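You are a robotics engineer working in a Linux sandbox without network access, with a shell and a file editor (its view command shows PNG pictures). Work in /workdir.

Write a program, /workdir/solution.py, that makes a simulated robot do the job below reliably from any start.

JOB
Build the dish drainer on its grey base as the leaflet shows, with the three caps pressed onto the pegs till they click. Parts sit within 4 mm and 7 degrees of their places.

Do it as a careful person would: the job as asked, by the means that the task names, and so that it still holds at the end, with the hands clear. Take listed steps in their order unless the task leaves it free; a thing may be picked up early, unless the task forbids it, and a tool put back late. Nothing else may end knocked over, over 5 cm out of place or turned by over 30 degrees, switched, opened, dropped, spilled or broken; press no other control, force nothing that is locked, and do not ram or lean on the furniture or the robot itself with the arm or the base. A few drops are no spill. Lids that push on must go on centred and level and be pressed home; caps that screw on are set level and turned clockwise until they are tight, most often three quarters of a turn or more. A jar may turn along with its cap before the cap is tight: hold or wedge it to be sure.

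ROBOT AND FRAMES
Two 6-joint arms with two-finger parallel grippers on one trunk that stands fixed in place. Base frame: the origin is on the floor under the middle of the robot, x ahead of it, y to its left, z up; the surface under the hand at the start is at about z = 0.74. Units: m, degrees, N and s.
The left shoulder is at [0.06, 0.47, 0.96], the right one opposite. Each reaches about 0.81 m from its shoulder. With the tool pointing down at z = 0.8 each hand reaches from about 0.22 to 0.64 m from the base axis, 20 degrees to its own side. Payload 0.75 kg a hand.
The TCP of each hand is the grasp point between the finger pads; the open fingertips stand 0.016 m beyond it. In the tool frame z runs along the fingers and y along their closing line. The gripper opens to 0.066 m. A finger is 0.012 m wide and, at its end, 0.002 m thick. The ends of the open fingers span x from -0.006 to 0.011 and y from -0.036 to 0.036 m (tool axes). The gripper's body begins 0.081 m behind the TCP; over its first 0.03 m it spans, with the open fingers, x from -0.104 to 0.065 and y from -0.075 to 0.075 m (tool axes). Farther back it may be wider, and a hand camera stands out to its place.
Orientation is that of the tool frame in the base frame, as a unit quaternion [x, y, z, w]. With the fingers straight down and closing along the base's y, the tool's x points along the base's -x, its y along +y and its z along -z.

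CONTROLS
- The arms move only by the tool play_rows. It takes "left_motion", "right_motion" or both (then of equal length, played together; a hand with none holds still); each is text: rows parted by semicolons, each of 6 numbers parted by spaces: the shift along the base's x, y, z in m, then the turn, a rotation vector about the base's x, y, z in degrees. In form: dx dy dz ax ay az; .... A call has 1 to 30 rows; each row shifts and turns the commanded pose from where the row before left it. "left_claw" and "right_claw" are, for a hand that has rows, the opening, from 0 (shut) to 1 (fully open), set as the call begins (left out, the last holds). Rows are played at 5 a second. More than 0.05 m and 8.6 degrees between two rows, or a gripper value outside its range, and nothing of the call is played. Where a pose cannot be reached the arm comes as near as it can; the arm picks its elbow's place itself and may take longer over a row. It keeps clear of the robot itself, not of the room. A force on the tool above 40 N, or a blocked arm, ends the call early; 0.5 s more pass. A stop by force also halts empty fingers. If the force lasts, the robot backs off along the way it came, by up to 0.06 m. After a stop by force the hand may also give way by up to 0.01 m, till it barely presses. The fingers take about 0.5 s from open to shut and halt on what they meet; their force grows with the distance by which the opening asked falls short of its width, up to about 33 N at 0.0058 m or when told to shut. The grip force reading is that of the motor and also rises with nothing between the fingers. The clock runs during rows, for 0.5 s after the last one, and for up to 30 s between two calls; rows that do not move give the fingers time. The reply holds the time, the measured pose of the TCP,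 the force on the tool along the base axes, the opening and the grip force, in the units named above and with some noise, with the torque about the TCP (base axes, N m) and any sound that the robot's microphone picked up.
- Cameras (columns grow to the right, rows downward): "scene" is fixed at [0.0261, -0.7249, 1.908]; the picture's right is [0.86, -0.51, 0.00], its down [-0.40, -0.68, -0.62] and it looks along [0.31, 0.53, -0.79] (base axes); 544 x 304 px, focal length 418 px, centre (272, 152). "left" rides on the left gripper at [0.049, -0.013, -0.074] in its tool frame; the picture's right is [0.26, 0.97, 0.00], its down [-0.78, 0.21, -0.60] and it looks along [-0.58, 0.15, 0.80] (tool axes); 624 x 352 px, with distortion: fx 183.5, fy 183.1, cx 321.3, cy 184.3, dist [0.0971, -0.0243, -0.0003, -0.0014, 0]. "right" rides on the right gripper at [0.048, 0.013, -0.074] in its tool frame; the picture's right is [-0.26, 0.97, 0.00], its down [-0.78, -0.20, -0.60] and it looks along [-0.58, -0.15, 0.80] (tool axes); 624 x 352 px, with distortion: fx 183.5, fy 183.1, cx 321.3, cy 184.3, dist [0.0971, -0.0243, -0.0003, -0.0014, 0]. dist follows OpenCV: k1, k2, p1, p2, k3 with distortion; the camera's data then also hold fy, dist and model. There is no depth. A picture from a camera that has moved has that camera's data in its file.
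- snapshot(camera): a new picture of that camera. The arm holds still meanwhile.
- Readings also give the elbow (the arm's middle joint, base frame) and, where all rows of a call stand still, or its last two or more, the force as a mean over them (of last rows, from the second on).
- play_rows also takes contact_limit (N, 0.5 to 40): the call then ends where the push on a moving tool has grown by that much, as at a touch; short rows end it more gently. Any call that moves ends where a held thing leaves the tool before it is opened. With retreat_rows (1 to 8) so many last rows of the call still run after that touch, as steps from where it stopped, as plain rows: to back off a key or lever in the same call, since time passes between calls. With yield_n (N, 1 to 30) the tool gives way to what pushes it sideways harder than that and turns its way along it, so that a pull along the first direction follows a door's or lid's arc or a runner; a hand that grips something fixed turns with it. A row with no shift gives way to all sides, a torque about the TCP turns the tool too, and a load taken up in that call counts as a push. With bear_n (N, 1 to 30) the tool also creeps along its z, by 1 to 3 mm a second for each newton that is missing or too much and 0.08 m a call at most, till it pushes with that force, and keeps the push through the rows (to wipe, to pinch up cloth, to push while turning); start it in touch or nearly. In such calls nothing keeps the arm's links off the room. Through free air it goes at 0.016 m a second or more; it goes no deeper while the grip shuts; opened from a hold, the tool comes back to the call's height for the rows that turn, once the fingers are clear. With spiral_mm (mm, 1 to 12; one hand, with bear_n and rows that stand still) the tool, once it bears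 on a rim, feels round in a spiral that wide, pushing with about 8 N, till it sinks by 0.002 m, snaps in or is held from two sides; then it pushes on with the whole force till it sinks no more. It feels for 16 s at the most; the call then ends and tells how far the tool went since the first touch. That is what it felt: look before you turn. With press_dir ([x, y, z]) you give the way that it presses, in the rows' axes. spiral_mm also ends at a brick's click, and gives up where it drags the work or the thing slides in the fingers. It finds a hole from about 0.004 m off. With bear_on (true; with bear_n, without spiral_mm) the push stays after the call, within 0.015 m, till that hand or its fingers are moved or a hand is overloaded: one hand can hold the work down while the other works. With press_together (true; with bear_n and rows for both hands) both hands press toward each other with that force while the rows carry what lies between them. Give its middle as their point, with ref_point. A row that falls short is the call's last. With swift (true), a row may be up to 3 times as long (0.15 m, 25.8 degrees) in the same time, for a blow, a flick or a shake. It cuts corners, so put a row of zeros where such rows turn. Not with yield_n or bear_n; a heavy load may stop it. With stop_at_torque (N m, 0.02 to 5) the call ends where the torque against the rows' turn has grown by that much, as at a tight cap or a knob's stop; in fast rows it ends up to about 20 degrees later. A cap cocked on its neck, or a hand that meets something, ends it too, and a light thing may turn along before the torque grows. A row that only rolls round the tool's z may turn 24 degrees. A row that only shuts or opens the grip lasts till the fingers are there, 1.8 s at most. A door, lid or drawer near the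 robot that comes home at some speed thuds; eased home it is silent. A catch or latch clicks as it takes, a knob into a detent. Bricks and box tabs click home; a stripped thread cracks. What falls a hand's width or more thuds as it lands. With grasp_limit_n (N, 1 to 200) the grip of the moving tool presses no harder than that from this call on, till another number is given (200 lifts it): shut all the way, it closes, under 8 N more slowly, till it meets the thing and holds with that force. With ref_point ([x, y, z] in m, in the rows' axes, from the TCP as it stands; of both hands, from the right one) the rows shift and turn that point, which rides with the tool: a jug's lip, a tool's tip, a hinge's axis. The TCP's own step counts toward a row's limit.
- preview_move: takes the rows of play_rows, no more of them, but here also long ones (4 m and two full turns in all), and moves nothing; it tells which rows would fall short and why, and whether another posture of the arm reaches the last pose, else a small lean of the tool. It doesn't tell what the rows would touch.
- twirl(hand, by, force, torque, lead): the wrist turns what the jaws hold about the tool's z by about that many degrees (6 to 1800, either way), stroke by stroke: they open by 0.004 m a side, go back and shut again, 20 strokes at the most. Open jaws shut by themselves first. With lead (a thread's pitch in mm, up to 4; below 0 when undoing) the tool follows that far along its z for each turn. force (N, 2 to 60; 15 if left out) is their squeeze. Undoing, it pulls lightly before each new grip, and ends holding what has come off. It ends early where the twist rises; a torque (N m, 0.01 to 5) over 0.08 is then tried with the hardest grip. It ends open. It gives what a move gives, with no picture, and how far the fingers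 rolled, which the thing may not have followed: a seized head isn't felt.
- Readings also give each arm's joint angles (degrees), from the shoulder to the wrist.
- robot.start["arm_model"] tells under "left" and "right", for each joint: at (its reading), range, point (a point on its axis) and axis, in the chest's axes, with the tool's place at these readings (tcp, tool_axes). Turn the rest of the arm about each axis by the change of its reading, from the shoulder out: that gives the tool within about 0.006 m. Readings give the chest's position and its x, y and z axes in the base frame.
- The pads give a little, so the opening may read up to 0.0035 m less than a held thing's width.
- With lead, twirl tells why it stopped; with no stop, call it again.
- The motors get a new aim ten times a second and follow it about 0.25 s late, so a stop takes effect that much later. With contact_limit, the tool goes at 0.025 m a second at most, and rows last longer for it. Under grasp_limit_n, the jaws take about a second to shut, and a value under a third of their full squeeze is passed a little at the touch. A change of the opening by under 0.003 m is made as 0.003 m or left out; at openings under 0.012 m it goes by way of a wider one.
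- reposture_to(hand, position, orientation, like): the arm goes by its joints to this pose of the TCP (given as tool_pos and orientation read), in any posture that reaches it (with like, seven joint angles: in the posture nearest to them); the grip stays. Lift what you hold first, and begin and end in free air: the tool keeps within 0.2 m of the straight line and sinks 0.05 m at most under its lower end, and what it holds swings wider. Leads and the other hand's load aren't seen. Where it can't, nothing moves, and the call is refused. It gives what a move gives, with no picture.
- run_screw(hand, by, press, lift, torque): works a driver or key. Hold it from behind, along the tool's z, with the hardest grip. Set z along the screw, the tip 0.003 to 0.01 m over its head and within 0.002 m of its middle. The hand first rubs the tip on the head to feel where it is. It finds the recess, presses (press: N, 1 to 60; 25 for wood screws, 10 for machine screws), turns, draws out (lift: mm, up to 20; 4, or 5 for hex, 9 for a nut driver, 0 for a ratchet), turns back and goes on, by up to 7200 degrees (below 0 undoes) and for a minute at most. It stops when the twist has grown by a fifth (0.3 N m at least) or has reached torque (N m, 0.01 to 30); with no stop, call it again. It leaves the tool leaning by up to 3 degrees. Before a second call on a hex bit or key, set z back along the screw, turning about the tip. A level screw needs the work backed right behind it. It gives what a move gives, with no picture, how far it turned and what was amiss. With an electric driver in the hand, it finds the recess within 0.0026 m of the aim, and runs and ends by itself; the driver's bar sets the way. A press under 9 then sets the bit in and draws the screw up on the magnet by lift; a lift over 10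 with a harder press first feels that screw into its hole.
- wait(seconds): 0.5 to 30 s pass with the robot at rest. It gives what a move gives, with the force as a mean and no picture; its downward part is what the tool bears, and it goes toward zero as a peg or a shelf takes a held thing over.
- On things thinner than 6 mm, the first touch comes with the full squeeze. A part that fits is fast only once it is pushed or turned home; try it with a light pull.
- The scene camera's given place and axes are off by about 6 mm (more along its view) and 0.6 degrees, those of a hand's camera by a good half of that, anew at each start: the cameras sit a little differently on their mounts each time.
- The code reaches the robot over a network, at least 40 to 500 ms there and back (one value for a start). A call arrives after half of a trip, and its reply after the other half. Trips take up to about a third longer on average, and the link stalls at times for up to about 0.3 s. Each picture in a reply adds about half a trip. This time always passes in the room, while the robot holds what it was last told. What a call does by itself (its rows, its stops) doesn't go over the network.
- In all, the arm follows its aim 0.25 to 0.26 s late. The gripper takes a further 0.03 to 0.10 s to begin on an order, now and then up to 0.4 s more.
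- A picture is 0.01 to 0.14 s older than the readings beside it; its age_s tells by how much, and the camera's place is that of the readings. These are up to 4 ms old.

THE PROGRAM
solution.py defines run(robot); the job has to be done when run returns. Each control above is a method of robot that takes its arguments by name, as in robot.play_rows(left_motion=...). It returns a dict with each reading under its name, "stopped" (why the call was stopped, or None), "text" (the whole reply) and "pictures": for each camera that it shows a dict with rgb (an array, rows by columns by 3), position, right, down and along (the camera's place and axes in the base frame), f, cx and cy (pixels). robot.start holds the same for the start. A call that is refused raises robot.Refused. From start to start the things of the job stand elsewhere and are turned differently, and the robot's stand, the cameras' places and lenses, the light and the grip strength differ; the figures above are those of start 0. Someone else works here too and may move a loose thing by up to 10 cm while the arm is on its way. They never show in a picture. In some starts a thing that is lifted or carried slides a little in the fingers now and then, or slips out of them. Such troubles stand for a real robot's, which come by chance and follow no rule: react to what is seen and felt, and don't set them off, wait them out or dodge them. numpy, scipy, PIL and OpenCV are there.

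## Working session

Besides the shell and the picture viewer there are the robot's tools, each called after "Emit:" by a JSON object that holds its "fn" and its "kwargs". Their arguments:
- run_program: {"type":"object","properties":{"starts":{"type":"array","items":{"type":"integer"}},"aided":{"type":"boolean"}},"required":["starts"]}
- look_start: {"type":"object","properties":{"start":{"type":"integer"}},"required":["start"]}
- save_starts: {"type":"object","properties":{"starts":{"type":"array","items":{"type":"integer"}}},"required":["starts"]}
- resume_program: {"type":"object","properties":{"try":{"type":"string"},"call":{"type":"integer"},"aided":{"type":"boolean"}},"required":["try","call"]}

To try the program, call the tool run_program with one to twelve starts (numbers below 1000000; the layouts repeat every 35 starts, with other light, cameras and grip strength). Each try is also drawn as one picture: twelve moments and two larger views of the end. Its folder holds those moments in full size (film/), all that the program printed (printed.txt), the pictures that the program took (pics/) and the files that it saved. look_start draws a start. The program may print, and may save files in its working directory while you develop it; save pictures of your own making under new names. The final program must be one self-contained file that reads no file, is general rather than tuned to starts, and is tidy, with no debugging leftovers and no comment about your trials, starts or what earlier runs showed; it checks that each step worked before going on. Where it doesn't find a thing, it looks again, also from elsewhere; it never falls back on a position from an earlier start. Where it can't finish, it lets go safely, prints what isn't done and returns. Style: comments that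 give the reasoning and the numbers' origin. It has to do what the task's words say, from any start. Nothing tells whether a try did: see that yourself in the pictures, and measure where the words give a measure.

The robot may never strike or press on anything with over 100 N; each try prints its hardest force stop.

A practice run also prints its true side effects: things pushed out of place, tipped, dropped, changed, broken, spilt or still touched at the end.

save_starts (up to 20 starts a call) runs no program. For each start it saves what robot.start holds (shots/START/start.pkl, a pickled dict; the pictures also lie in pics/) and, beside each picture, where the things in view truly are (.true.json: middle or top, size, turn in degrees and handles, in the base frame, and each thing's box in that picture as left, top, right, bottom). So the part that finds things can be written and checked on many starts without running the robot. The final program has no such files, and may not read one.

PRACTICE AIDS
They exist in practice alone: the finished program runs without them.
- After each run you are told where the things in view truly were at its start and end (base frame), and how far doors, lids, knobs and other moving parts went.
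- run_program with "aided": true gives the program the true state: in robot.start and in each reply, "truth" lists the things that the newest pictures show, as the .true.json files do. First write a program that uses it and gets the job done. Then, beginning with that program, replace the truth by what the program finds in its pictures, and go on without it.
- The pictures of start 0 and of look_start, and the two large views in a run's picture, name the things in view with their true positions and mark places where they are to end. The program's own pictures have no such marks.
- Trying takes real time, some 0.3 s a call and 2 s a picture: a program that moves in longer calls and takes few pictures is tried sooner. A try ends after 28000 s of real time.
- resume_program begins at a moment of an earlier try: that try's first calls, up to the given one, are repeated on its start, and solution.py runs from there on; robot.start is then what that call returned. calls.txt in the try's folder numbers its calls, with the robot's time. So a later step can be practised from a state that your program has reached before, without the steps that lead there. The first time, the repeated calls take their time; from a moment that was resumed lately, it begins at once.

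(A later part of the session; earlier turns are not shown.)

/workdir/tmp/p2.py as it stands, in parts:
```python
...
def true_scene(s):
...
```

```bash
cd /workdir && sed -n 300,570p src/m_job.py; cat dev/harness.py dev/main.py
```

```text
                self.fly(arm, T, 0.008)
                self.see_held(arm)
                log("  show", (T - hover)[:3, 3].round(3), "%.2f %.2f" % (expected / MM, scene.doubt(body, feet) / MM))  #dev
                shown = True
        return shown

    def place(self, arm, body, spot):
        scene, kind = self.scene, spot.kind
        turn, dither = self.best_turn(arm, body, spot), np.eye(4)
        needed = [one for one in [spot.parent] + [seat.body for seat in spot.supports] if one is not None]

        def aim(height):
            return arm.pull_in(shift(0, 0, height) @ spot.goal() @ dither @ turn @ inv(body.T), 0.012)

        def error():
            """The part's origin from its goal, in the base frame."""
            return body.place() - spot.goal()[:3, 3]

        def wide_of_aim():
            """How far the worse foot is from over its place."""
            return np.linalg.norm((apply(body.world(), kind.feet) - apply(spot.goal() @ dither @ turn, kind.feet))[:, :2], axis=1).max()

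        log("PLACE", arm.name, body.kind, spot.goal()[:3, 3].round(3), describe(arm, aim(0)))  #dev
        arm.hold = aim(0)
        self.travel(arm, arm.pull_in(aim(spot.entry + 0.03)))
        for attempt in range(9):
            self.slacken(body, 0.5 if attempt == 0 else 1.0)
            picture = self.see_held(arm, *needed)
            for _ in range(2):
                if spot.entry and self.show(arm, body, picture, aim(spot.entry + 0.02)):
                    self.fly(arm, aim(spot.entry + 0.022), 0.008)
                arm.line(aim(spot.entry + 0.013))
                doubt = scene.doubt(body, kind.feet)
                self.see_held(arm, *needed)
                if scene.doubt(body, kind.feet) <= doubt:
                    break
            if not spot.entry:
                break
            # After three misses the aim itself may be off, so the tries wander outward on a sunflower's spiral.
            dither = shift(*0.7 * MM * np.sqrt(max(attempt - 2, 0)) * heading(2.4 * attempt))
            for again in range(4):
                if again:
                    arm.line(aim(spot.entry + 0.012))
                for height in (0.007, 0.003):
                    arm.line(aim(spot.entry + height))
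                if wide_of_aim() < (0.9 + 0.25 * again) * MM:
                    break
            e0 = error(), wide_of_aim() / MM, again  #dev
            inside = False
            for depth in (0.004, 0.010):
                arm.line(aim(max(spot.entry - depth, -0.001)), 0.002, learn=False)
                log("  plunge", (e0[0] / MM).round(1), "%.1f %d" % e0[1:], (error() / MM).round(1), "F", arm.force, "sd", relative_spread(scene, arm, body, spot), arm.heard)  #dev
                inside = error()[2] < spot.entry - 0.55 * depth
                if not inside or body.kind == "cap":
                    break
            dither = np.eye(4)
            if inside and self.push_home(arm, body, spot, aim, error):
                break
            for one in needed:
                scene.loosen(one, sigma(0.7, 0.7, 0, 0, 0, 0.1))
            A = arm.tool.T
            arm.line(shift(0, 0, spot.entry + 0.008 - error()[2]) @ A, 0.004, learn=False)
            arm.line(aim(spot.entry + 0.025))
        else:
            raise Failed("the %s does not go in" % body.kind)
        if not spot.entry:
            self.lower(arm, aim, error)
        self.release(arm, body, spot)

    def lower(self, arm, aim, error):
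        for over in (0.001, 0.003, 0.005):
            arm.line(aim(-over), 0.003, learn=False)
            log("  down", (error() / MM).round(1), "F", arm.force)  #dev
            if error()[2] < 0.8 * MM:
                break

    def push_home(self, arm, body, spot, aim, error):
        """The hand also goes down where the part stands on the rim and slides in the fingers, so this is looked at."""
        if body.kind == "cap":
            return self.press(arm, aim, error)
        for rocking in ((), (2, -2), (4, -4)) if "rail" in body.kind else ((),):
            # A rail's notches are 0.8 mm wider than the bearers, which have more play than that in their pockets.
            # Where a notch stands on one, moving the rail to and fro draws that bearer under it.
            for way in rocking:
                arm.line(shift(*way * MM * spot.goal()[:3, 0]) @ aim(error()[2] - 0.005), 0.001, learn=False)
                log("  rock", way, (error() / MM).round(1), "F", arm.force)  #dev
                if error()[2] < 1.5 * MM:
                    break
            self.lower(arm, aim, error)
            self.slacken(body)
            self.see_held(arm)
            height = apply(body.world(), spot.kind.feet)[:, 2].max() - spot.goal()[2, 3]
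            log("  home", (error() / MM).round(1), "%.1f" % (height / MM))  #dev
            if not 3.5 * MM < height < 9 * MM:
                break
        return height < (3.5 if "rail" in body.kind else 5) * MM

    def best_turn(self, arm, body, spot):
        """The part may lie otherwise in the fingers than was planned."""
        cost, turn = Site([arm], spot.kind, spot.goal(), self.scene.obstacles(body), True, inv(body.T)[None], -0.002).best_hold()
        if np.isinf(cost):
            raise Trouble("no room to set the %s as it is held" % body.kind)
        return turn

    def press(self, arm, aim, error):
        """A push bends the soft arm outward unless each joint is given its share of it beforehand."""
        off = np.zeros(3)
        for force in range(4, 37, 3):
            off[:2] -= 0.4 * error()[:2]
            T = shift(*off) @ aim(error()[2] - 1.5 * MM)
            arm.follow([arm.angles_for(T, arm.q)], 1, False, np.array([0, 0, -force, 0, 0, 0]))
            log("  press", force, (error() / MM).round(1), "F", arm.force, arm.heard)  #dev
            if "snap" in arm.heard:
                break
        clicked = "snap" in arm.heard
        arm.line(shift(0, 0, 0.001) @ arm.tool.T, learn=False)
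        return clicked

    def release(self, arm, body, spot):
        scene = self.scene
        arm.line(arm.tool.T, learn=False)
        hold = arm.tool.T
        arm.grip(self.opening(arm, body, hold))
        self.load[arm] = None
        goal = spot.goal()
        scene.put(body, goal if spot.parent is None else inv(spot.parent.world()) @ goal, sigma(1.2, 1.2, 1.5, 1, 1, 1), spot.parent)
        self.disturb(arm)
        arm.through([backed_off(arm, hold, way) for way in (0.006, 0.014, 0.025, 0.04)])
        self.see(arm, body)
        log("  END", (untwist(inv(spot.goal()) @ body.world()) * U).round(1))  #dev
        scene.settle(body)
        if spot.entry and spot.body is not body:
            raise Failed("the %s is not home" % body.kind)
        arm.hold = None

    def carry(self, body, legs):
        for arm, G, spot in legs:
            self.pick(arm, body, G)
            self.place(arm, body, spot)

    def tow(self, way):
        scene, tray = self.scene, self.scene.tray
        _, arm, G = best_tow(scene, way)
        if arm is None:
            return
        log("TOW", arm.name, way.round(3), describe(arm, tray.T @ G))  #dev
        arm.claw = 0.018 / FULL_GAP
        self.approach(arm, tray, G)
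        arm.grip(0)
        if not 0.001 < arm.gap < 0.006:
            raise Failed("the tray's rim is not between the fingers")
        A = arm.tool.T
        try:
            for _ in range(2):
                arm.line(shift(*way) @ A, 0.008, learn=False)
        finally:
            scene.put(tray, shift(*(arm.tool.T - A)[:2, 3]) @ tray.T, level(3, 3), axes=flat(*G[:2, 3], 0))
        hold = arm.tool.T
        arm.grip(0.018)
        arm.hold = None
        arm.through([backed_off(arm, hold, up) for up in (0.01, 0.025, 0.05, 0.08)])
        self.see(arm, tray)
        for picture in self.look_round(tray.place(), 0.22):
            self.take_in(picture)
        log("  tray at", tray.T[:2, 3].round(3), yaw_of(tray.T) / DEG)  #dev

    # ---- the steps ----
    def set_tray(self):
        scene = self.scene
        way, turn = plan_tray(scene)
        if turn:
            scene.turn_round(scene.tray)
        for body in to_put_aside(scene, way):
            _, leg = best_aside(scene, body, way)
            if leg is None:
                raise GiveUp("no room to put the %s aside" % body.kind)
            self.carry(body, [leg])
        if way.any():
            self.tow(way)
        self.tray_set = True

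    def build(self):
        while to_do := self.scene.unfilled():
            checkpoint(self, to_do[0])  #dev
            cost, body, legs = next_route(self.scene, to_do[0])
            log("route %s %.1f" % (to_do[0], cost))  #dev
            if not legs:
                raise GiveUp("no way to the seat of a " + to_do[0])
            self.carry(body, legs)
            self.search()

    def inspect(self):
        """Each part has to show in its seat, in views from both sides."""
        scene = self.scene
        seated = [seat.body for seats in scene.seats.values() for seat in seats]
        views = [self.take_in(self.view(arm, scene.tray.place(), yaw, 0.33))
                 for arm, yaws in zip(self.arms.values(), ((-20, -80), (20, 80))) for yaw in yaws]
        for body in seated:
            pixels, coloured = np.array([view[body][2:] for view in views]).T
            if pixels.sum() > 60 and pixels @ coloured < 0.5 * pixels.sum():
                scene.lose(body)
        if scene.missing():
            raise Trouble("not in its seat: " + ", ".join(body.kind for body in scene.missing()))

    def recover(self):
        """Frees the hands, finds what is missing and puts down what is still held."""
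        for arm, body in self.load.items():
            if body is not None and not between_fingers(arm, body):
                self.scene.lose(body)
                self.load[arm] = body = None
            if arm.tool.T[2, 3] < 0.92:
                if body is None and arm.claw == 0:
                    arm.grip(arm.gap + 0.008)
                A = arm.tool.T
                arm.through([backed_off(arm, A, way) if body is None else arm.pull_in(shift(0, 0, way) @ A)
                             for way in (0.006, 0.014, 0.025, 0.04)])
        self.search()
        for arm, body in self.load.items():
            if body is not None:
                spot = best_stop(self.scene, arm, body)
                if spot is None:
                    raise GiveUp("no place for the " + body.kind)
                self.place(arm, body, spot)

    def work(self):
        if self.scene.table is None:
            self.survey()
            checkpoint(self, "survey")  #dev
        self.search()
        if not self.tray_set:
            self.set_tray()
        self.build()
        self.inspect()

    def run(self):
        for troubles in range(25):
            try:
                if troubles:
                    self.recover()
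                self.work()
                break
            except (Trouble, Stopped) as trouble:
                log("TROUBLE", trouble)  #dev
                for arm in self.arms.values():
                    if arm.hold is not None and isinstance(trouble, (Failed, Stopped)):
                        arm.failed.append(arm.hold)
                    arm.hold = None
                checkpoint(self, "trouble")  #dev
                if str(trouble).startswith("not found"):
                    break
            except GiveUp as reason:
                log("GIVEUP", reason)  #dev
                print("Giving up:", reason)
                break
        for arm in self.arms.values():
            if self.load[arm] is None:
                self.park(arm)

    def resume(self):  #dev
        if getattr(self, "mark", "") in ("trouble", "search"):  #dev
            try: self.recover()  #dev
            except (Trouble, Stopped) as trouble:  #dev
                log("TROUBLE", trouble); self.recover()  #dev
        self.run()  #dev


# ---- development harness ----
import pickle, os, time, io, traceback
np.set_printoptions(suppress=True, linewidth=200, precision=3)
U = np.r_[[1000] * 3, [1 / DEG] * 3]
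LOG, DEV = [], dict(robot=None, files=False)
def log(*a):
    r = DEV['robot']; LOG.append(('%d ' % r.n if r else '') + ' '.join(' '.join(str(v).split()) if isinstance(v, np.ndarray) else str(v) for v in a).replace('[ ', '[').replace(' ]', ']'))
    if DEV['files']: open('log.txt', 'a').write(LOG[-1] + '\n')
class Rec:
    def __init__(s, robot, n=0):
        s.r, s.start, s.Refused, s.n, s.log, s.truth, s.last = robot, robot.start, robot.Refused, n, [], [], {}
    def __getattr__(s, name):
        def call(**kw):
            r = getattr(s.r, name)(**kw); s.n += 1; s.last = r
            if r.get('truth') and name == 'snapshot': s.truth = r['truth']
            s.log.append((s.n, name, kw, {k: v for k, v in r.items() if k != 'pictures'}))
            more = [l for l in r['text'].split('\n') if not l.startswith(('left_', 'right_', 'chest', 't:')) and 'joints allow' not in l]
            if more and name != 'snapshot': log('  !!', ' | '.join(more)[:300])
            return r
        return call
def shared():
    d = {k: v for k, v in globals().items() if isinstance(v, type) and v.__module__ == Job.__module__}
    d.update({'S' + k: v for k, v in SHAPES.items()}); d.update({'K' + k: v for k, v in KINDS.items()}); d['robot'] = DEV['robot']
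    return d
def dumps(job):
    ids = {id(v): k for k, v in shared().items()}; f = io.BytesIO(); p = pickle.Pickler(f); p.persistent_id = lambda o: ids.get(id(o))
    job.scene.outlines = []; p.dump(job); return f.getvalue()
def loads(b):
    u = pickle.Unpickler(io.BytesIO(b)); u.persistent_load = shared().__getitem__; return u.load()
def upgrade(job):
    for a in job.arms.values(): a.__dict__.setdefault('whites', []); a.__dict__.setdefault('failed', []); a.__dict__.setdefault('hold', None)
    job.scene.__dict__.setdefault('margin', 0.0015); job.__dict__.setdefault('sweeps', 1); job.__dict__.setdefault('tray_set', True)
    for b in job.scene.index: b.__dict__.setdefault('doubts', 0)
def checkpoint(job, name):
    job.mark = name
    if DEV['files']:
        open('ck%04d.pkl' % DEV['robot'].n, 'wb').write(dumps(job)); pickle.dump(DEV['robot'].log, open('log.pkl', 'wb'))
    log('CK', name, 't', DEV['robot'].last.get('t'))
def describe(arm, T):
    q = inverse(arm.name, T) / DEG
    return 'reach %.3f lean %.0f q456 %.0f %.0f %.0f' % (np.linalg.norm(wrist_of(arm.name, T)), np.arccos(np.clip(-T[2, 2], -1, 1)) / DEG, *q[3:])
def relative_spread(w, arm, body, spot):
    pts = [(-.038, 0, 0), (.038, 0, 0)] if body.kind == 'hoop' else [(0, 0, 0)]
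    def f(): w.pose_hands(); return (apply(body.world(), pts) - apply(spot.goal(), pts))[:, :2].ravel()
    saved, f0 = w.save(), f(); nodes = [body, arm.slack, arm.offsets, arm.base, w.tray] + [s.body for s in spot.supports if s.body]; J = np.zeros((len(f0), len(w.P)))
    for n in nodes:
        for i in range(6):
            T = n.T; n.T = n.moved(T, np.eye(6)[i] * 1e-5); J[:, w.block(n).start + i] = (f() - f0) * 1e5; n.T = T
    w.pose_hands(); return (np.sqrt(np.diag(J @ w.P @ J.T)) * 1000).round(1)
def DRAW(o, k=2):
    im = cv2.resize(o.picture.rgb.astype(np.uint8)[..., ::-1], None, fx=k, fy=k, interpolation=cv2.INTER_CUBIC)
    for uv, e, st in zip(o.uv, o.residual(), o.strength):
        cv2.circle(im, tuple(np.rint(((uv + .5) * k - .5) * 16).astype(int)), 10, (255, 0, 255) if st < .15 else (0, 255, 0) if abs(e) < .9 else (0, 0, 255), -1, cv2.LINE_AA, 4)
    return im
MIDDLE = dict(tray=10, bearer=13, hoop=49, peg=55, cap=9, cup=44.5, holder=12); MIDDLE['hoop rail'] = 14; MIDDLE['peg rail'] = 21.5
def versus(b):
    X = b.world(); c = apply(X, (0, 0, MIDDLE[b.kind] * MM)); ts = [t for t in DEV['robot'].truth if TKIND.get(t['name'], t['name']) == b.kind]
    if not ts: return ''
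    t = min(ts, key=lambda t: np.linalg.norm(c - t['centre'])); d = (c - t['centre']) * 1000
    return ' T(%.0f %.0f %.0f y%.1f t%.0f)' % (*d, wrap(yaw_of(X) / DEG - t['yaw'], 90) * (b.kind not in ('peg', 'cap', 'cup')), np.arccos(np.clip(X[2, 2], -1, 1)) / DEG - t['tilt'])
def note_view(job, arm, picture, saved, fits, colours, odd, needed):
    w = job.scene
    if DEV['files']: cv2.imwrite('v%04d.jpg' % getattr(picture, 'n', DEV['robot'].n), DRAW(w.outlines[0]) if w.outlines else picture.rgb[..., ::-1].astype(np.uint8), [1, 85])
    after, T1 = w.save(), arm.camera.world(); w.restore(saved); T0 = arm.camera.world(); w.restore(after); needed = [b for b in needed if b in saved[0]]
    log('   see', (untwist(inv(T0) @ T1) * U).round(1)[:3], *['%s %s %d/%.2f c%.2f' % (b.kind, ' '.join(str((untwist(inv(saved[0][b][0]) @ b.T) * U).round(1)).split()), *fits.get(b, (0, 0)), colours.get(b, (0, 0))[1]) + versus(b) for b in needed], 'tray' + versus(w.tray),
        *['ODD %s %d/%.2f c%d/%.2f' % (b.kind, *fits[b], *colours[b]) for b in odd])
TKIND = {'drainer base': 'tray', 'notched bearer': 'bearer', 'plate hoop': 'hoop', 'glass peg': 'peg', 'cutlery cup': 'cup', 'peg cap': 'cap', 'hoop holder': 'holder'}
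def judge(truth):
    B = [(k, flat(*t['centre'][:2], (t['yaw'] + (90 if k in ('bearer', 'hoop') else 0)) * DEG, t['foot_top_z'][0])) for t in truth for k in [TKIND.get(t['name'], t['name'])]]
    tray = [T for k, T in B if k == 'tray']
    if not tray: return 'no truth'
    res = []
    for turn in (0, np.pi):
        out = []
        for k, T in B:
            if k in KINDS:
                e = min(((untwist(inv(tray[0] @ flat(0, 0, turn) @ S) @ T)[:3] * 1000) for S in dict(STEPS)[k]), key=np.linalg.norm); out.append((k, np.linalg.norm(e)))
        res.append(out)
    out = min(res, key=lambda o: sum(min(e, 20) for _, e in o))
    return 'JUDGE %s ' % ('ok' if max(e for _, e in out) < 3.5 else 'BAD') + ' '.join('%s%s%.1f' % (k[0], k[-1], e) for k, e in out)
def dev_run(robot):
    t = time.process_time(); DEV['files'] = True; pickle.dump(robot.start, open('start.pkl', 'wb'))
    r = DEV['robot'] = Rec(robot); resume = robot.start.get('t', 0) > 0
    try:
        if resume:
            f = open('/workdir/dev/resume.txt').read().strip(); r.n = int(f[-8:-4]); job = loads(open('/workdir/runs/' + f, 'rb').read()); upgrade(job); job.resume()
        else: Job(r).run()
    except Exception:
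        log(traceback.format_exc()); print(traceback.format_exc()[-300:])
    pickle.dump(r.log, open('log.pkl', 'wb')); r.snapshot(camera='scene')
    log(judge(r.truth), 'calls', r.n, 't', r.log[-2][3].get('t'), 'cpu %.0f' % (time.process_time() - t)); print(LOG[-1])
def run(robot): dev_run(robot)
```

```bash
cd /workdir && cat src/h_find.py; cat tmp/p2.py tmp/pall.sh
```

```text
# ----------------------------------------------------------------------------
# Finding things: the pictures are laid onto a level plane, where a part's
# outline from above is tried at every place and heading.
# ----------------------------------------------------------------------------
CELL = 0.003


class Plane:
    """A grid of cells between two corners."""

    def __init__(self, low, high, cell=CELL):
        self.low, self.cell = np.array(low[:2], float), cell
        self.size = tuple(np.ceil((np.array(high[:2]) - self.low) / cell).astype(int))
        self.xy = self.low + cell * np.stack(np.indices(self.size), -1)

    def lay(self, world, pictures, z, image, hidden=None):
        """The mean of image(picture) at the height z, and whether each cell was seen. Near and steep views count most."""
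        points = np.c_[self.xy.reshape(-1, 2), np.full(np.prod(self.size), z)].astype(np.float32)
        total, weights = np.zeros((2, *self.size), np.float32)
        for picture in pictures:
            world.pose_hands(picture)
            C = picture.hand.camera.world()
            X = apply(inv(C), points)
            uv, inside = picture.project(X)
            uv = uv.reshape(*self.size, 2).astype(np.float32)
            seen = inside.reshape(self.size) & (cv2.remap(picture.free.astype(np.uint8), uv, None, cv2.INTER_NEAREST) > 0)
            if hidden is not None:
                seen &= cv2.remap(hidden[picture], uv / 2, None, cv2.INTER_NEAREST) > X[:, 2].reshape(self.size) - 0.01
            weight = seen * (0.3 * (C[2, 3] - z) / (X * X).sum(1)).reshape(self.size) ** 2
            total += weight * cv2.remap(image(picture), uv, None, cv2.INTER_LINEAR)
            weights += weight
        world.pose_hands()
        return total / (weights + 1e-9), np.minimum(weights / 0.02, 1)

    def at(self, values, points):
        """The values of the cells under these points; 0 outside."""
        cell = np.rint((np.asarray(points)[..., :2] - self.low) / self.cell).astype(int)
        inside = ((cell >= 0) & (cell < self.size)).all(-1)
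        return values[tuple(np.moveaxis(np.clip(cell, 0, np.subtract(self.size, 1)), -1, 0))] * inside


def align(world, pictures, plane):
    """A first fit of the arms' errors that needs no model: laid onto the table, all pictures have to show the same
    patches of pine, of grey and of things at all. They start up to 5 cm apart, so the patches are blurred at first."""
    saved, x, eye = world.save(), np.zeros(len(world.P)), np.eye(len(world.P))
    columns = np.flatnonzero(np.diag(world.P))
    for blur in np.geomspace(0.03, 0.007, 8):
        H, g = np.zeros_like(eye), np.zeros(len(eye))
        for height, image in ((0.014, lambda p: p.like[PINE]), (0.012, lambda p: p.like[GREY]), (0.008, lambda p: 1 - p.bare)):
            z = TABLE_Z + height
            value, seen = np.moveaxis([plane.lay(world, [picture], z, image) for picture in pictures], 1, 0)
            value, seen = (ndimage.gaussian_filter(a, blur / plane.cell, axes=(1, 2)) for a in (value * seen, seen))
            value, weight = value / (seen + 1e-6), seen ** 4 + 1e-9
            mean = np.average(value, 0, weight)
            slope = np.stack([np.average(d, 0, weight) for d in np.gradient(value, plane.cell, axis=(1, 2))], -1)
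            used = (np.linalg.norm(slope, axis=-1) > 0.06 / blur) & (np.sort(weight, 0)[-2] > 0.01)
            X, slope, e = np.c_[plane.xy[used], np.full(used.sum(), z)], slope[used], (value - mean)[:, used]
            J = np.zeros((len(pictures), len(X), len(eye)))
            for rows, picture in zip(J, pictures):
                world.pose_hands(picture)
                ray, T = X - picture.hand.camera.place(), picture.hand.tool.T
                way = np.c_[slope, -(slope * ray[:, :2]).sum(1) / ray[:, 2]] @ T[:3, :3]
                for node, M in picture.hand.sensitivity(picture.angles[picture.hand.name]).items():
                    rows[:, world.block(node)] = np.c_[way, np.cross(apply(inv(T), X), way)] @ M
            # Cells within some four blurs of each other count as one, which is sure to a quarter of a full step.
            weight = weight[:, used] / (1 + (e / 0.15) ** 2) * (plane.cell / (4 * blur) / 0.25) ** 2
            J = J[..., columns]
            J = (J - (J * weight[..., None]).sum(0) / weight.sum(0)[:, None]).reshape(-1, len(columns))
            H[np.ix_(columns, columns)] += J.T @ (J * weight.reshape(-1, 1))
            g[columns] += J.T @ (weight * e).ravel()
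        x = np.linalg.solve(eye + world.P @ H, world.P @ (g + H @ x))
        world.shift_from(saved, x)
    world.P = np.linalg.solve(eye + world.P @ H / 4, world.P)
    world.pose_hands()


def outline_from_above(shape, rest):
    """A part lying in the pose 'rest': its own colour's cells round their middle, and that middle."""
    half = int(np.linalg.norm(shape.high - shape.low) / CELL) + 8
    xy = CELL * (np.stack(np.indices((2 * half + 1,) * 2), -1).reshape(-1, 2) - half)
    hits = []
    for z in (50.0, -50.0):     # from so far off the rays are as good as parallel
        depth, material = shape.cast(apply(inv(rest), z * UP), np.c_[xy, np.full(len(xy), -z)] @ rest[:3, :3])
        hits.append(z * (1 - depth[material == shape.material]))
        cells = (material == shape.material).reshape(2 * half + 1, -1)
    middle = np.rint(np.argwhere(cells).mean(0)).astype(int)
    size = int(np.linalg.norm(np.argwhere(cells) - middle, axis=1).max()) + 7
    cells = np.pad(cells, size)[middle[0]:middle[0] + 2 * size + 1, middle[1]:middle[1] + 2 * size + 1]
    return cells, np.r_[(middle - half) * CELL, (hits[0].mean() + hits[1].mean()) / 2]


def find(world, pictures, kind, plane, rest=shift(0, 0, TABLE_Z), known=None, allowed=1.0, count=4):
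    """The best poses of a part that lies like 'rest', with their scores: 1.5 where its colour fills the
    outline and no more, 0.5 in a wide patch of that colour. What known bodies explain counts for nothing."""
    shape = SHAPES[kind]
    cells, middle = outline_from_above(shape, rest)
    outside = ndimage.distance_transform_edt(~cells)
    ring = (outside > 1.5) & (outside < 5.5)
    template = (cells / cells.sum() - 0.5 * ring / ring.sum()).astype(np.float32)
    hidden = {}
    for picture in pictures:
        depth, material, _ = (a.reshape(-1, (picture.width + 1) // 2) for a in world.render(picture, known))
        explained = np.isin(material, (shape.material, GLOSS))
        if shape.material in (GREY, WALNUT):    # the tray and the holder show only between what stands in them
            explained |= (picture.like[PINE] + picture.like[TEAL])[::2, ::2] > 0.5
        hidden[picture] = np.where(ndimage.binary_dilation(explained), 0, np.minimum(depth, 9)).astype(np.float32)
    like, seen = plane.lay(world, pictures, middle[2], lambda p: p.like[shape.material], hidden)
    evidence = ((2 * soft(like, 0.1, 0.6) - 1) * seen).astype(np.float32)
    radius = len(cells) // 2
    turns = 1 if ring.sum() and np.ptp(np.linalg.norm(np.argwhere(ring) - radius, axis=1)) < 5.5 else int(1.2 * radius)
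    best, best_yaw = np.full(plane.size, -9.0), np.zeros(plane.size)
    for yaw in np.arange(turns) * np.pi / turns:
        turned = cv2.warpAffine(template, cv2.getRotationMatrix2D((radius, radius), yaw / DEG, 1), template.shape)
        score = cv2.filter2D(evidence, -1, turned, borderType=cv2.BORDER_CONSTANT)
        best_yaw[score > best], best = yaw, np.maximum(best, score)
    best = np.where(allowed, best, -9)
    peaks = np.argwhere(best == ndimage.maximum_filter(best, 7))
    peaks = peaks[np.argsort(-best[tuple(peaks.T)])[:count]]
    return [(best[i, j], flat(*plane.xy[i, j], best_yaw[i, j]) @ shift(*-middle[:2]) @ rest) for i, j in peaks]


def best_views(world, pictures, body, count):
    """The pictures that show most of the body."""
    shown = []
    for picture in pictures:
        world.pose_hands(picture)
        C = picture.hand.camera.world()
        X = apply(inv(C) @ body.world(), body.shape.P)
        uv, inside = picture.project(X)
        inside[inside] = picture.free[tuple(uv[inside, ::-1].astype(int).T)]
        shown.append(inside.mean() * (C[2, 3] - TABLE_Z) / (X * X).sum(1).mean())
    world.pose_hands()
    return [pictures[i] for i in np.argsort(shown)[::-1][:count] if shown[i] > 0.3 * max(shown)]


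def colour_share(world, pictures, body):
    """Which share of what should show of the body has its colour; each picture that shows it has one vote."""
    seen = [world.support(picture)[body] for picture in pictures]
    shares = [share for pixels, share in seen if pixels >= 12]
    return np.mean(shares) if shares else 0.0


def hole_contrast(world, pictures, shape, T):
    """How much darker than the wood beside them the pictures are where a rail at T would have its holes."""
    contrasts = []
    for picture in pictures:
        world.pose_hands(picture)
        for hole in shape.holes:
            points = hole + np.array([(0, 0, 0), (-0.012, 0, 0), (0.012, 0, 0)])
            uv, inside = picture.project(apply(inv(picture.hand.camera.world()) @ T, points))
            if inside.all() and picture.free[tuple(uv[:, ::-1].astype(int).T)].all():
                light = ndimage.map_coordinates(picture.light, uv[:, ::-1].T, order=1)
                contrasts.append(np.clip(light[1:].min() - light[0], -0.1, 0.3))
    world.pose_hands()
    return np.sum(contrasts) / (len(contrasts) + 1)


class Clues:
    """Where pictures show a part's colour that no known body explains (1), cannot tell (0) or show another (-1).
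    From these a part is found that lies anyhow, as after a fall."""

    def __init__(self, world, pictures, shape):
        self.shape, self.views = shape, []
        alike = (TEAL, GLOSS) if shape.material in (TEAL, GLOSS) else (shape.material,)
        for picture in pictures:
            depth, material, _ = (a.reshape(-1, (picture.width + 1) // 2) for a in world.render(picture))
            value = 2 * soft(picture.like[shape.material], 0.1, 0.6) - 1
            explained = picture.full_size(ndimage.binary_dilation(np.isin(material, alike))) > 0
            value = (np.where(explained, np.minimum(value, 0), value) * picture.free).astype(np.float32)
            self.views.append((picture, inv(picture.hand.camera.world()), value, np.minimum(depth, 9).astype(np.float32)))
        world.pose_hands()

    def at(self, points, blur=0.0):
        """The mean clue for rows of points. 'blur' (px) lets a colour count from that far off."""
        total = np.zeros(points.shape[:2], np.float32)
        for picture, C, value, depth in self.views:
            X = apply(C, points.reshape(-1, 3))
            uv, inside = picture.project(X)
            uv = uv.reshape(*total.shape, 2).astype(np.float32)
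            if blur:
                value = cv2.GaussianBlur(cv2.dilate(value, np.ones((int(blur) | 1,) * 2, np.uint8)), (0, 0), blur / 2)
            shows = cv2.remap(depth, uv / 2, None, cv2.INTER_NEAREST) > X[:, 2].reshape(total.shape) - 0.003
            total += cv2.remap(value, uv, None, cv2.INTER_LINEAR) * (shows & inside.reshape(total.shape))
        return np.where(points[..., 2] < TABLE_Z - 0.002, -1, total / len(self.views))

    def peaks(self, low, high, count=3):
        """The likeliest places between two corners of the table, up to the drainer's height."""
        plane, heights = Plane(low, high, 0.005), TABLE_Z + np.arange(0.006, 0.13, 0.005)
        clues = np.stack([self.at(np.dstack([plane.xy, np.full(plane.size, z)])) for z in heights], -1)
        clues = ndimage.gaussian_filter(np.maximum(clues, 0), 0.7, mode="nearest")
        peaks = np.argwhere((clues == ndimage.maximum_filter(clues, 9)) & (clues > 0.08))
        peaks = peaks[np.argsort(-clues[tuple(peaks.T)])[:count]]
        return [np.r_[plane.xy[i, j], heights[k]] for i, j, k in peaks]

    def best_pose(self, place):
        """Breeds poses that touch the place till the part's skin lies on its colour in all pictures.
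        Returns the best with its mean clue."""
        random, skin = np.random.default_rng(0), self.shape.skin()
        middle = skin.mean(0)
        skin = skin - middle
        size = np.linalg.norm(skin, axis=1).max()
        turns = Rotation.random(3000, random)
        places = place - turns.apply(skin[random.integers(len(skin), size=len(turns))])
        for step, blur in zip(np.geomspace(0.1 * size + 0.003, 0.0005, 10), (9, 7, 5, 5, 3, 3, 0, 0, 0, 0)):
            score = self.at(places[:, None] + skin @ turns.as_matrix().swapaxes(1, 2), blur).mean(1)
            order = np.argsort(-score)
            best = score[order[0]], pose(turns[order[0]].as_matrix(), places[order[0]]) @ shift(*-middle)
            parents = order[np.arange(600) % 30]
            noise = step * random.normal(size=(2, 600, 3)) * (np.arange(600) >= 30)[:, None]
            levers = np.sqrt((skin ** 2).sum(1).mean() - (skin ** 2).mean(0))
            turns, places = turns[parents] * Rotation.from_rotvec(0.7 * noise[0] / levers), places[parents] + noise[1]
        return best
from sv import *
import replay
CAPS0=1;EDGE={23:.362,3:.218,8:.219,34:.178,33:.361,32:.181,6:.318,27:.219}
CAPS={23:[(.43,-.07),(.48,-.09),(.48,-.34)],3:[(.39,-.27),(.29,-.45),(.55,-.09)],8:[(.36,-.16),(.34,-.36),(.6,-.1)],34:[(.346,-.166),(.219,-.455),(.314,-.341)],33:[(.445,-.245),(.445,-.165),(.395,-.035)],32:[(.22,-.1),(.59,-.255),(.42,-.4)],6:[(.35,.02),(.36,-.04),(.4,-.33)],27:[(.28,-.16),(.29,-.1),(.27,.04)]}
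FULL=pickle.load(open('dev/full.pkl','rb'))
if FULL[17][1][2][0]>.7 or FULL[17][1][1][0]>.7: FULL[17]=(FULL[17][0],[(.238,-.09),(.312,-.202),(.408,-.386)])
class Rb: start=pickle.load(open('runs/034_start43/start.pkl','rb'))
def true_scene(s):
    w=Scene(); n={}; w.hands={h:Arm(w,h,Rb) for h in HANDS}
    B=[b for b in LAY[s] if b[0]!='cap']; tray=[T for k,T in B if k=='tray'][0]
    w.edge=FULL[s][0] if s in FULL else EDGE.get(s,tray[0,3]-.21)
    caps=FULL[s][1] if s in FULL else CAPS.get(s) or [T[:2,3] for k,T in LAY[s] if k=='cap'][:1]
    caps=list(caps)+[(w.edge+.04,y) for y in (-.5,-.44,-.56)][:3-len(caps)]
    for k,T in B+[('cap',shift(*c,.74)) for c in caps]:
        b=w.parts[k][n.setdefault(k,0)]; n[k]+=1; w.put(b,T,level(1,1))
    for k,sl in w.slots.items():
        for b,x in zip(w.parts[k],sl): w.put(b,x.T,level(1,1),w.holder); x.body=b
    w.bound_table(); return w
def simulate(s):
    w=true_scene(s); t=time.time(); LOG.clear(); way,turn=plan_tray(w); out=[LOG[-1][10:],'(%d)'%sum('rehears' in l for l in LOG)]; t1=time.time()-t
    if turn: w.turn_round(w.tray)
    for b in to_put_aside(w,way):
        c,leg=best_aside(w,b,way); out.append('aside %s %s'%(b.kind,leg and leg[2].T[:2,3].round(2)))
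        if leg: w.imagine(b,leg[2])
    if way.any(): out.append('tow %.0f'%best_tow(w,way)[0]); w.tray.T=shift(*way)@w.tray.T
    out.append('T%s %d |'%(w.tray.T[:2,3].round(2),yaw_of(w.tray.T)/DEG)); last=None
    while w.unfilled():
        name=w.unfilled()[0]; c,b,legs=next_route(w,name)
        out.append((name[0]+name[-1]+':')*(name!=last)+('%.0f'%c+''.join(l[0].name[0].upper() for l in legs) if legs else 'FAIL')); last=name
        if not legs: break
        w.imagine(b,legs[-1][2])
    print(s,*out,'%.0f+%.0fs'%(t1,time.time()-t-t1),flush=True); return w
if __name__=='__main__':
  for s in [int(a) for a in sys.argv[1:]] or range(35): simulate(s)
cd /workdir/tmp; export OMP_NUM_THREADS=1
python3 p2.py $(seq 0 2 34) > p2a.txt 2>&1 & python3 p2.py $(seq 1 2 34) > p2b.txt 2>&1; wait; cat p2a.txt p2b.txt | sort -n | sed 's/3.141592653589793/pi/' | cut -c1-230
```

View /workdir/tmp/oa.png

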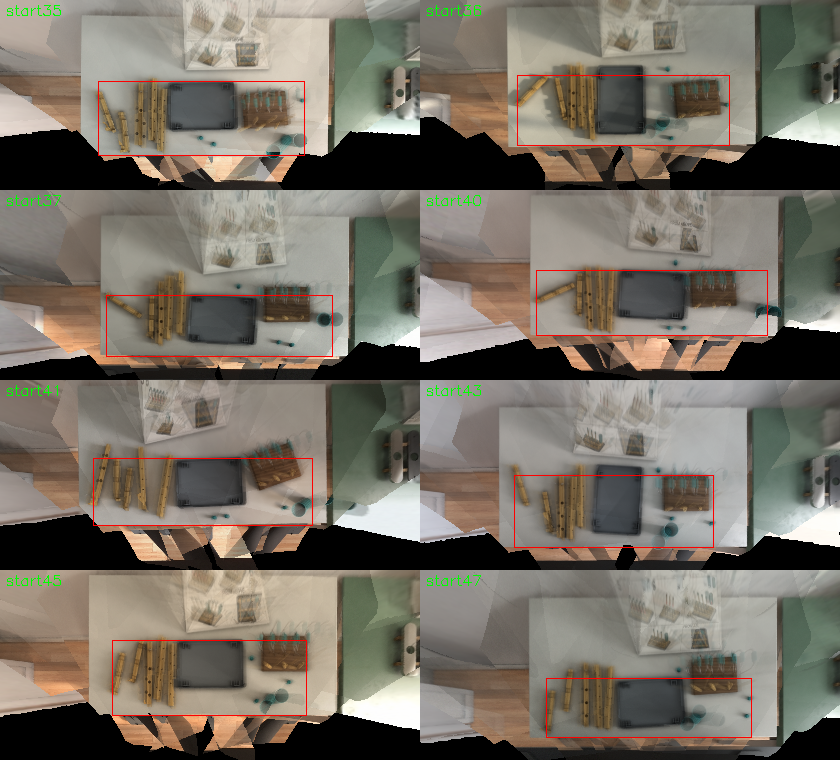

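```bash
cd /workdir && cat tmp/t5.py tmp/p3.py tmp/sv.py; cat tmp/p2a.txt tmp/p2b.txt | sort -n | sed 's/3.141592653589793/pi/' | cut -c1-200
```

```text
exec(open('/workdir/dev/replay.py').read())
out=[]
for run in sys.argv[2:]:
    job=from_checkpoint(run,37); w=job.scene; upgrade(job)
    L=pickle.load(open(f'runs/{run}/log.pkl','rb')); r=Replay(run,0,37); P=[]
    for n,name,kw,rep in r.log:
        if name=='play_rows':
            for a in w.hands.values(): a.read(rep)
        elif kw['camera']!='scene': P.append(w.take(w.hands[kw['camera']],picture_data(r.files[n])))
    A=Plane((0.1,-1.),(1.05,1.1),.005)
    im=np.dstack([A.lay(w,P,TABLE_Z,lambda p:np.ascontiguousarray(p.rgb[...,c]))[0] for c in (2,1,0)]); bare,seen=A.lay(w,P,TABLE_Z,lambda p:p.bare.astype(np.float32))
    im=np.ascontiguousarray((im*(seen>.02)[...,None])[::-1,::-1].astype(np.uint8)); px=lambda p:(int((1.1-p[1])/.005),int((1.05-p[0])/.005))
    cv2.rectangle(im,px(w.table[0]),px(w.table[1]),(0,0,255),1); cv2.putText(im,run[4:],(5,15),0,.5,(0,255,0),1); out.append(im)
cv2.imwrite(sys.argv[1],np.vstack([np.hstack(out[i:i+2]) for i in range(0,len(out),2)]))
from p2 import *
def topview(w,k=520,title=''):
    im=np.full((int(.75*k),int(1.5*k),3),255,np.uint8)
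    def px(p): return (int((.75-p[1])*k),int((.85-p[0])*k))
    for s in SHOULDER.values():
        for r,c in((.59,(200,200,255)),(.70,(150,150,255))): cv2.circle(im,px(s),int(r*k),c,1,cv2.LINE_AA)
    cv2.line(im,px((w.edge,-1)),px((w.edge,1)),(0,0,0),1)
    for b in w.bodies:
        lo,hi=b.shape.low,b.shape.high
        P=apply(b.world(),[(lo[0],lo[1],0),(hi[0],lo[1],0),(hi[0],hi[1],0),(lo[0],hi[1],0)])
        col={'cap':(255,0,0),'cup':(160,160,0),'hoop':(0,150,0),'peg':(0,120,255),'tray':(90,90,90),'holder':(0,60,120)}.get(b.kind,(0,170,220))
        cv2.polylines(im,[np.array([px(p) for p in P])],True,col,2 if b.kind in('cap','peg') else 1,cv2.LINE_AA)
    cv2.putText(im,title,(5,20),0,.7,(0,0,0),2)
    return im
if __name__=='__main__':
    cv2.imwrite('/workdir/tmp/o.png',np.hstack([topview(true_scene(int(a)),title=a) for a in sys.argv[1:]]))
import sys; sys.path.insert(0,'/workdir/dev')
from replay import *
import time
LAY=pickle.load(open('dev/lay.pkl','rb'))
def survey_data(run):
    start=pickle.load(open(f'runs/{run}/start.pkl','rb')); log=pickle.load(open(f'runs/{run}/log.pkl','rb'))
    files=sorted(f for f in glob.glob(f'runs/{run}/pics/*.png') if '/000_' not in f and 'scene' not in f)
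    class Rb: pass
    r=Rb(); r.start=start
    w=Scene(); w.hands={h:Arm(w,h,r) for h in HANDS}; P={h:[] for h in HANDS}
    for n,name,kw,rep in log:
        if name=='play_rows':
            for a in w.hands.values(): a.read(rep)
        elif kw['camera']!='scene': P[kw['camera']].append(w.take(w.hands[kw['camera']],picture_data(files.pop(0))))
    return w,P
def err(T,kind,s):
    best=min((np.linalg.norm(T[:2,3]-t[:2,3]),i,t) for i,(k,t) in enumerate(LAY[s%35]) if k==kind)[2]
    return np.r_[(T[:2,3]-best[:2,3])*1000,wrap(yaw_of(T)-yaw_of(best),2*np.pi if kind in('peg rail','holder') else np.pi)/DEG].round(1)
def DRAW(o, k=2):
    im = cv2.resize(o.picture.rgb.astype(np.uint8)[..., ::-1], None, fx=k, fy=k, interpolation=cv2.INTER_CUBIC)
    for uv, e, st in zip(o.uv, o.residual(), o.strength):
        cv2.circle(im, tuple(np.rint(((uv + .5) * k - .5) * 16).astype(int)), 12, (255, 0, 255) if st < .15 else (0, 255, 0) if abs(e) < .9 else (0, 0, 255), -1, cv2.LINE_AA, 4)
    return im
0 109 [-0.129 -0.025 0.] 0 room 0.129 (3) aside cap [0.55 0.54] aside cap [0.55 0.5 ] tow 0 T[0.39 0.07] -89 | br:5L 0L hl:1L 0L pl:2L hp:10R 6R 3R 1R 1R pg:16L 12R 7R cp:4L 3L 19RL cp:2R 30+10s
1 111 [-0.115 -0.075 0.] 0 room 0.060 (4) aside cup [ 0.36 -0.25] tow 1 T[0.43 0.01] 180 | br:7L 1L hl:2L 0L pl:13LL hp:10R 7R 4R 3R 2R pg:3R 1R 2R cp:5R 4R 13R cp:0R 7+2s
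2 62 [-0.04 -0.025 0.] 0 room 0.053 (4) tow 1 T[ 0.36 -0.03] -93 | br:8LR 0L hl:1L 3L pl:6L hp:3R 1R 0R 0R 0R pg:6R 3R 2R cp:8R 6R 6R cp:0R 7+3s
3 58 [-0. 0. 0.] 0 room 0.034 (6) T[ 0.36 -0.02] -93 | br:8LR 0L hl:2L 1L pl:6L hp:3R 1R 1R 0R 0R pg:8R 3R 2R cp:9R 6R 7R cp:0R 15+3s
4 81 [-0.088 -0.05 0.] 0 room 0.117 (6) aside cap [0.56 0.4 ] tow 0 T[ 0.37 -0.01] -92 | br:8LR 1L hl:2L 1L pl:6L hp:3R 1R 1R 0R 0R pg:9R 4R 2R cp:6R 4L 18RR cp:1R 30+6s
5 99 [-0.092 0. 0.] 0 room 0.072 (2) aside cap [ 0.54 -0.62] aside cap [ 0.54 -0.58] tow 0 T[ 0.42 -0.06] -93 | br:11LR 1L hl:5L 2L pl:13L hp:3R 1R 0R 0R 0R pg:8R 4R 2R cp:9R 6R 10R cp:0R 18+8s
6 113 [-0.1 -0.05 0.] 0 room 0.080 (1) aside cap [0.56 0.32] aside cap [0.52 0.32] tow 1 T[ 0.42 -0.01] -88 | br:10LR 0L hl:2L 1L pl:11LL hp:7R 3R 2R 2R 2R pg:17R 8R 4R cp:7R 5L 4L cp:1R 8+7s
7 101 [-0.158 -0.05 0.] 0 room 0.120 (3) aside cup [ 0.46 -0.29] tow 1 T[ 0.41 -0.06] -92 | br:10LR 1L hl:5L 3L pl:14LL hp:2R 1R 1R 2R 2R pg:7R 3R 1R cp:9R 6R 4R cp:0R 11+2s
8 77 [-0.057 -0.05 0.] 0 room 0.057 (6) tow 1 T[0.39 0.06] 176 | br:4L 0L hl:1L 1L pl:3L hp:12R 9R 7R 5R 4R pg:3R 2R 2R cp:5R 5R 7R cp:0R 10+2s
9 65 [-0.066 -0.025 0.] 0 room 0.088 (4) aside cap [0.55 0.38] aside cap [0.55 0.42] tow 0 T[ 0.36 -0.02] -90 | br:8LR 1L hl:3L 1L pl:5L hp:3R 1R 0R 0R 0R pg:7R 3R 2R cp:5R 4L 3L cp:0R 19+5s
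10 115 [-0.164 -0.075 0.] 0 room 0.126 (5) aside cap [ 0.46 -0.3 ] aside cap [ 0.46 -0.4 ] tow 2 T[ 0.4  -0.03] -89 | br:9LR 0L hl:2L 1L pl:7L hp:4R 2R 2R 3R 3R pg:9R 4R 2R cp:10R 7R 4R cp:0R 29+8s
11 71 [-0.037 -0.05 0.] 0 room 0.017 (6) tow 0 T[0.37 0.02] 177 | br:5L 0L hl:1L 0L pl:4L hp:8R 5R 3R 2R 2R pg:2R 1R 2R cp:6R 5R 10R cp:0R 10+1s
12 51 [-0.042 0. 0.] 0 room 0.056 (3) tow 2 T[ 0.35 -0.06] -87 | br:8LR 1L hl:2L 2L pl:6L hp:1R 1R 0R 0R 0R pg:4R 2R 2R cp:6R 5R 5R cp:0R 6+2s
13 71 [-0.049 -0.025 0.] 0 room 0.098 (5) aside cap [ 0.51 -0.53] tow 1 T[ 0.35 -0.05] -97 | br:8LR 1L hl:2L 2L pl:8L hp:3R 1R 1R 0R 0R pg:6R 3R 2R cp:7R 6R 10R cp:1R 20+3s
14 81 [-0.037 0. 0.] 0 room 0.017 (2) tow 0 T[0.39 0.06] 166 | br:5L 0L hl:1L 1L pl:2L hp:10R 8R 8R 7R 6R pg:2R 1R 1R cp:4R 4R 4R cp:0R 2+2s
15 744 [-0.045 0. 0.] 0 room 0.045 (16) tow 0 T[0.46 0.14] -86 | br:3L 0L hl:1L 1L pl:3L hp:16RL 16RL 11R 7R 7R pg:13L 19RL 19RL cp:12RL 11RL FAIL 46+3s
16 64 [-0.073 0. 0.] 0 room 0.097 (5) tow 0 T[ 0.36 -0.02] -92 | br:8LR 1L hl:2L 2L pl:5L hp:3R 1R 1R 0R 0R pg:8R 3R 2R cp:9R 7R 6R cp:0R 15+3s
17 74 [-0.021 -0.025 0.] pi room 0.041 (4) tow 1 T[0.38 0.08] -172 | br:1L 1L hl:1L 1L pl:2L hp:11L 11R 8R 4R 3R pg:5R 3R 2R cp:6L 5R 4R cp:1R 7+2s
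18 115 [-0.101 -0.025 0.] pi room 0.046 (5) aside cap [ 0.61 -0.47] tow 0 T[ 0.45 -0.01] 174 | br:16LR 1L hl:4L 1L pl:14LL hp:10R 7R 5R 3R 2R pg:3R 1R 1R cp:5R 3R 3R cp:0R 13+3s
19 107 [-0.146 0. 0.] 0 room 0.126 (2) aside cap [0.62 0.53] aside cap [0.6  0.45] tow 1 T[ 0.42 -0.02] -93 | br:10LR 1L hl:3L 1L pl:8L hp:5R 2R 1R 1R 2R pg:13R 7R 3R cp:6L 5R 4L cp:1R 23+11s
20 96 [-0.024 -0.025 0.] 0 room 0.097 (6) tow 0 T[0.41 0.03] -87 | br:10LR 1L hl:2L 1L pl:6L hp:8R 5R 2R 1R 0R pg:18RL 10R 6R cp:9L 6L 6L cp:2R 36+4s
21 86 [-0.114 -0.025 0.] pi room 0.094 (6) tow 0 T[ 0.39 -0.03] -89 | br:9LR 1L hl:2L 1L pl:6L hp:3R 1R 1R 1R 1R pg:8R 4R 2R cp:10R 8R 11R cp:1R 21+3s
22 66 [-0.047 0.025 0.] 0 room 0.094 (9) tow 0 T[ 0.37 -0.06] -89 | br:8LR 1L hl:2L 2L pl:6L hp:1R 1R 0R 0R 0R pg:5R 2R 2R cp:8R 11R 9R cp:0R 16+1s
23 inf [0. 0. 0.] 0 room 0.147 (16) T[0.62 0.1 ] -90 | br:2L FAIL 3+0s
24 87 [-0.129 0. 0.] 0 room 0.091 (3) tow 0 T[ 0.41 -0.06] -88 | br:9LR 1L hl:3L 2L pl:10L hp:2R 1R 0R 1R 2R pg:7R 3R 2R cp:9R 7R 5R cp:0R 11+3s
25 182 [-0.085 -0.025 0.] 0 room 0.085 (3) aside cap [0.55 0.55] tow 0 T[0.47 0.11] -86 | br:6L 0L hl:1L 0L pl:3L hp:16RL 16RL 11R 6R 8R pg:21RL 20RL 20RL cp:6L 14RL 14RL cp:8R 23+8s
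26 74 [-0.04 -0.025 0.] pi room 0.040 (4) tow 0 T[0.38 0.04] 176 | br:4L 0L hl:1L 1L pl:3L hp:10R 7R 5R 4R 3R pg:2R 1R 2R cp:8R 9R 8R cp:0R 6+2s
27 90 [-0.079 -0.025 0.] 0 room 0.106 (3) aside cap [0.48 0.66] tow 0 T[0.36 0.12] -88 | br:2L 1L hl:1L 1L pl:1L hp:9L 12RL 6R 3R 1R pg:5L 10L 10R cp:3L 4L 8L cp:3R 18+6s
28 71 [-0.037 -0.025 0.] pi room 0.037 (6) tow 0 T[ 0.38 -0.03] 174 | br:9LR 3L hl:3L 1L pl:15LL hp:4R 2R 2R 1R 1R pg:2R 2R 2R cp:4R 8R 9R cp:0R 11+2s
29 98 [-0.07 -0.025 0.] pi room 0.094 (6) tow 0 T[0.36 0.04] -91 | br:8LR 1L hl:1L 1L pl:3L hp:6R 3R 1R 0R 0R pg:14R 7R 3R cp:13R 19RR 10R cp:1R 31+8s
30 2475 [-0.08 0. 0.] 0 room 0.080 (16) aside cap [0.51 0.55] tow 0 T[0.46 0.13] -84 | br:4L 0L hl:1L 1L pl:3L hp:17RL 16RL 14R 8R FAIL 32+2s
31 93 [-0.132 -0.025 0.] pi room 0.094 (4) tow 1 T[ 0.4  -0.04] -91 | br:10LR 4L hl:3L 1L pl:7L hp:3R 1R 1R 1R 2R pg:8R 3R 2R cp:10R 7R 5R cp:0R 17+4s
32 69 [-0.016 -0.025 0.] pi room 0.021 (6) tow 0 T[0.36 0.1 ] 176 | br:2L 3L hl:1L 1L pl:1L hp:3L 7L 11R 8R 8R pg:4R 2R 2R cp:5L 4R 4R cp:0R 13+2s
33 171 [-0.155 -0.025 0.] 0 room 0.117 (5) aside cap [ 0.42 -0.33] aside cap [0.6  0.59] tow 2 T[0.44 0.01] -92 | br:11LR 0L hl:2L 4L pl:6L hp:8R 5R 2R 2R 2R pg:23RL 11R 6R cp:8R 6L 22R cp:8R 42+9s
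34 4212 [-0.064 0. 0.] pi room 0.128 (16) tow 0 T[0.37 0.05] -96 | br:4L 1L hl:1L FAIL 24+0s
```

```bash
cd /workdir/tmp && export OMP_NUM_THREADS=1 && python3 p3.py 23 15 && cat > t6.py <<'E'
from p2 import *
for s in range(35):
    w=true_scene(s); print(s, w.table[:,1].round(2), 'mid %.3f'%w.table[:,1].mean(), 'half %.3f'%(np.ptp(w.table[:,1])/2),'tray %.3f'%w.tray.T[1,3], 'edge %.3f'%w.edge)
E
python3 t6.py
```

```text
0 [-0.42  0.61] mid 0.095 half 0.518 tray 0.093 edge 0.271
1 [-0.45  0.6 ] mid 0.074 half 0.529 tray 0.083 edge 0.319
2 [-0.56  0.57] mid 0.008 half 0.565 tray -0.008 edge 0.220
3 [-0.57  0.51] mid -0.033 half 0.538 tray -0.019 edge 0.208
4 [-0.44  0.53] mid 0.046 half 0.484 tray 0.038 edge 0.223
5 [-0.64  0.52] mid -0.058 half 0.577 tray -0.060 edge 0.322
6 [-0.46  0.63] mid 0.083 half 0.547 tray 0.045 edge 0.325
7 [-0.49  0.49] mid 0.003 half 0.491 tray -0.013 edge 0.325
8 [-0.37  0.63] mid 0.129 half 0.499 tray 0.106 edge 0.223
9 [-0.44  0.51] mid 0.035 half 0.471 tray 0.000 edge 0.226
10 [-0.44  0.53] mid 0.048 half 0.484 tray 0.044 edge 0.325
11 [-0.49  0.58] mid 0.044 half 0.535 tray 0.072 edge 0.226
12 [-0.56  0.47] mid -0.046 half 0.512 tray -0.059 edge 0.211
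13 [-0.55  0.49] mid -0.029 half 0.522 tray -0.021 edge 0.172
14 [-0.47  0.66] mid 0.094 half 0.566 tray 0.058 edge 0.220
15 [-0.38  0.73] mid 0.175 half 0.553 tray 0.138 edge 0.334
16 [-0.56  0.57] mid 0.006 half 0.567 tray -0.020 edge 0.220
17 [-0.41  0.66] mid 0.123 half 0.533 tray 0.100 edge 0.178
18 [-0.53  0.54] mid 0.007 half 0.536 tray 0.014 edge 0.331
19 [-0.45  0.59] mid 0.069 half 0.522 tray -0.020 edge 0.322
20 [-0.39  0.64] mid 0.124 half 0.518 tray 0.054 edge 0.214
21 [-0.52  0.6 ] mid 0.039 half 0.558 tray -0.009 edge 0.298
22 [-0.53  0.47] mid -0.031 half 0.497 tray -0.081 edge 0.202
23 [-0.35  0.57] mid 0.109 half 0.458 tray 0.098 edge 0.362
24 [-0.54  0.48] mid -0.027 half 0.511 tray -0.064 edge 0.329
25 [-0.51  0.66] mid 0.078 half 0.587 tray 0.135 edge 0.349
26 [-0.51  0.66] mid 0.074 half 0.583 tray 0.069 edge 0.207
27 [-0.4   0.68] mid 0.142 half 0.541 tray 0.142 edge 0.219
28 [-0.51  0.55] mid 0.020 half 0.529 tray -0.009 edge 0.204
29 [-0.51  0.6 ] mid 0.047 half 0.556 tray 0.061 edge 0.219
30 [-0.51  0.59] mid 0.042 half 0.550 tray 0.126 edge 0.333
31 [-0.54  0.58] mid 0.020 half 0.555 tray -0.016 edge 0.318
32 [-0.41  0.6 ] mid 0.097 half 0.506 tray 0.120 edge 0.181
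33 [-0.39  0.6 ] mid 0.105 half 0.495 tray 0.039 edge 0.361
34 [-0.46  0.58] mid 0.058 half 0.522 tray 0.053 edge 0.178
```

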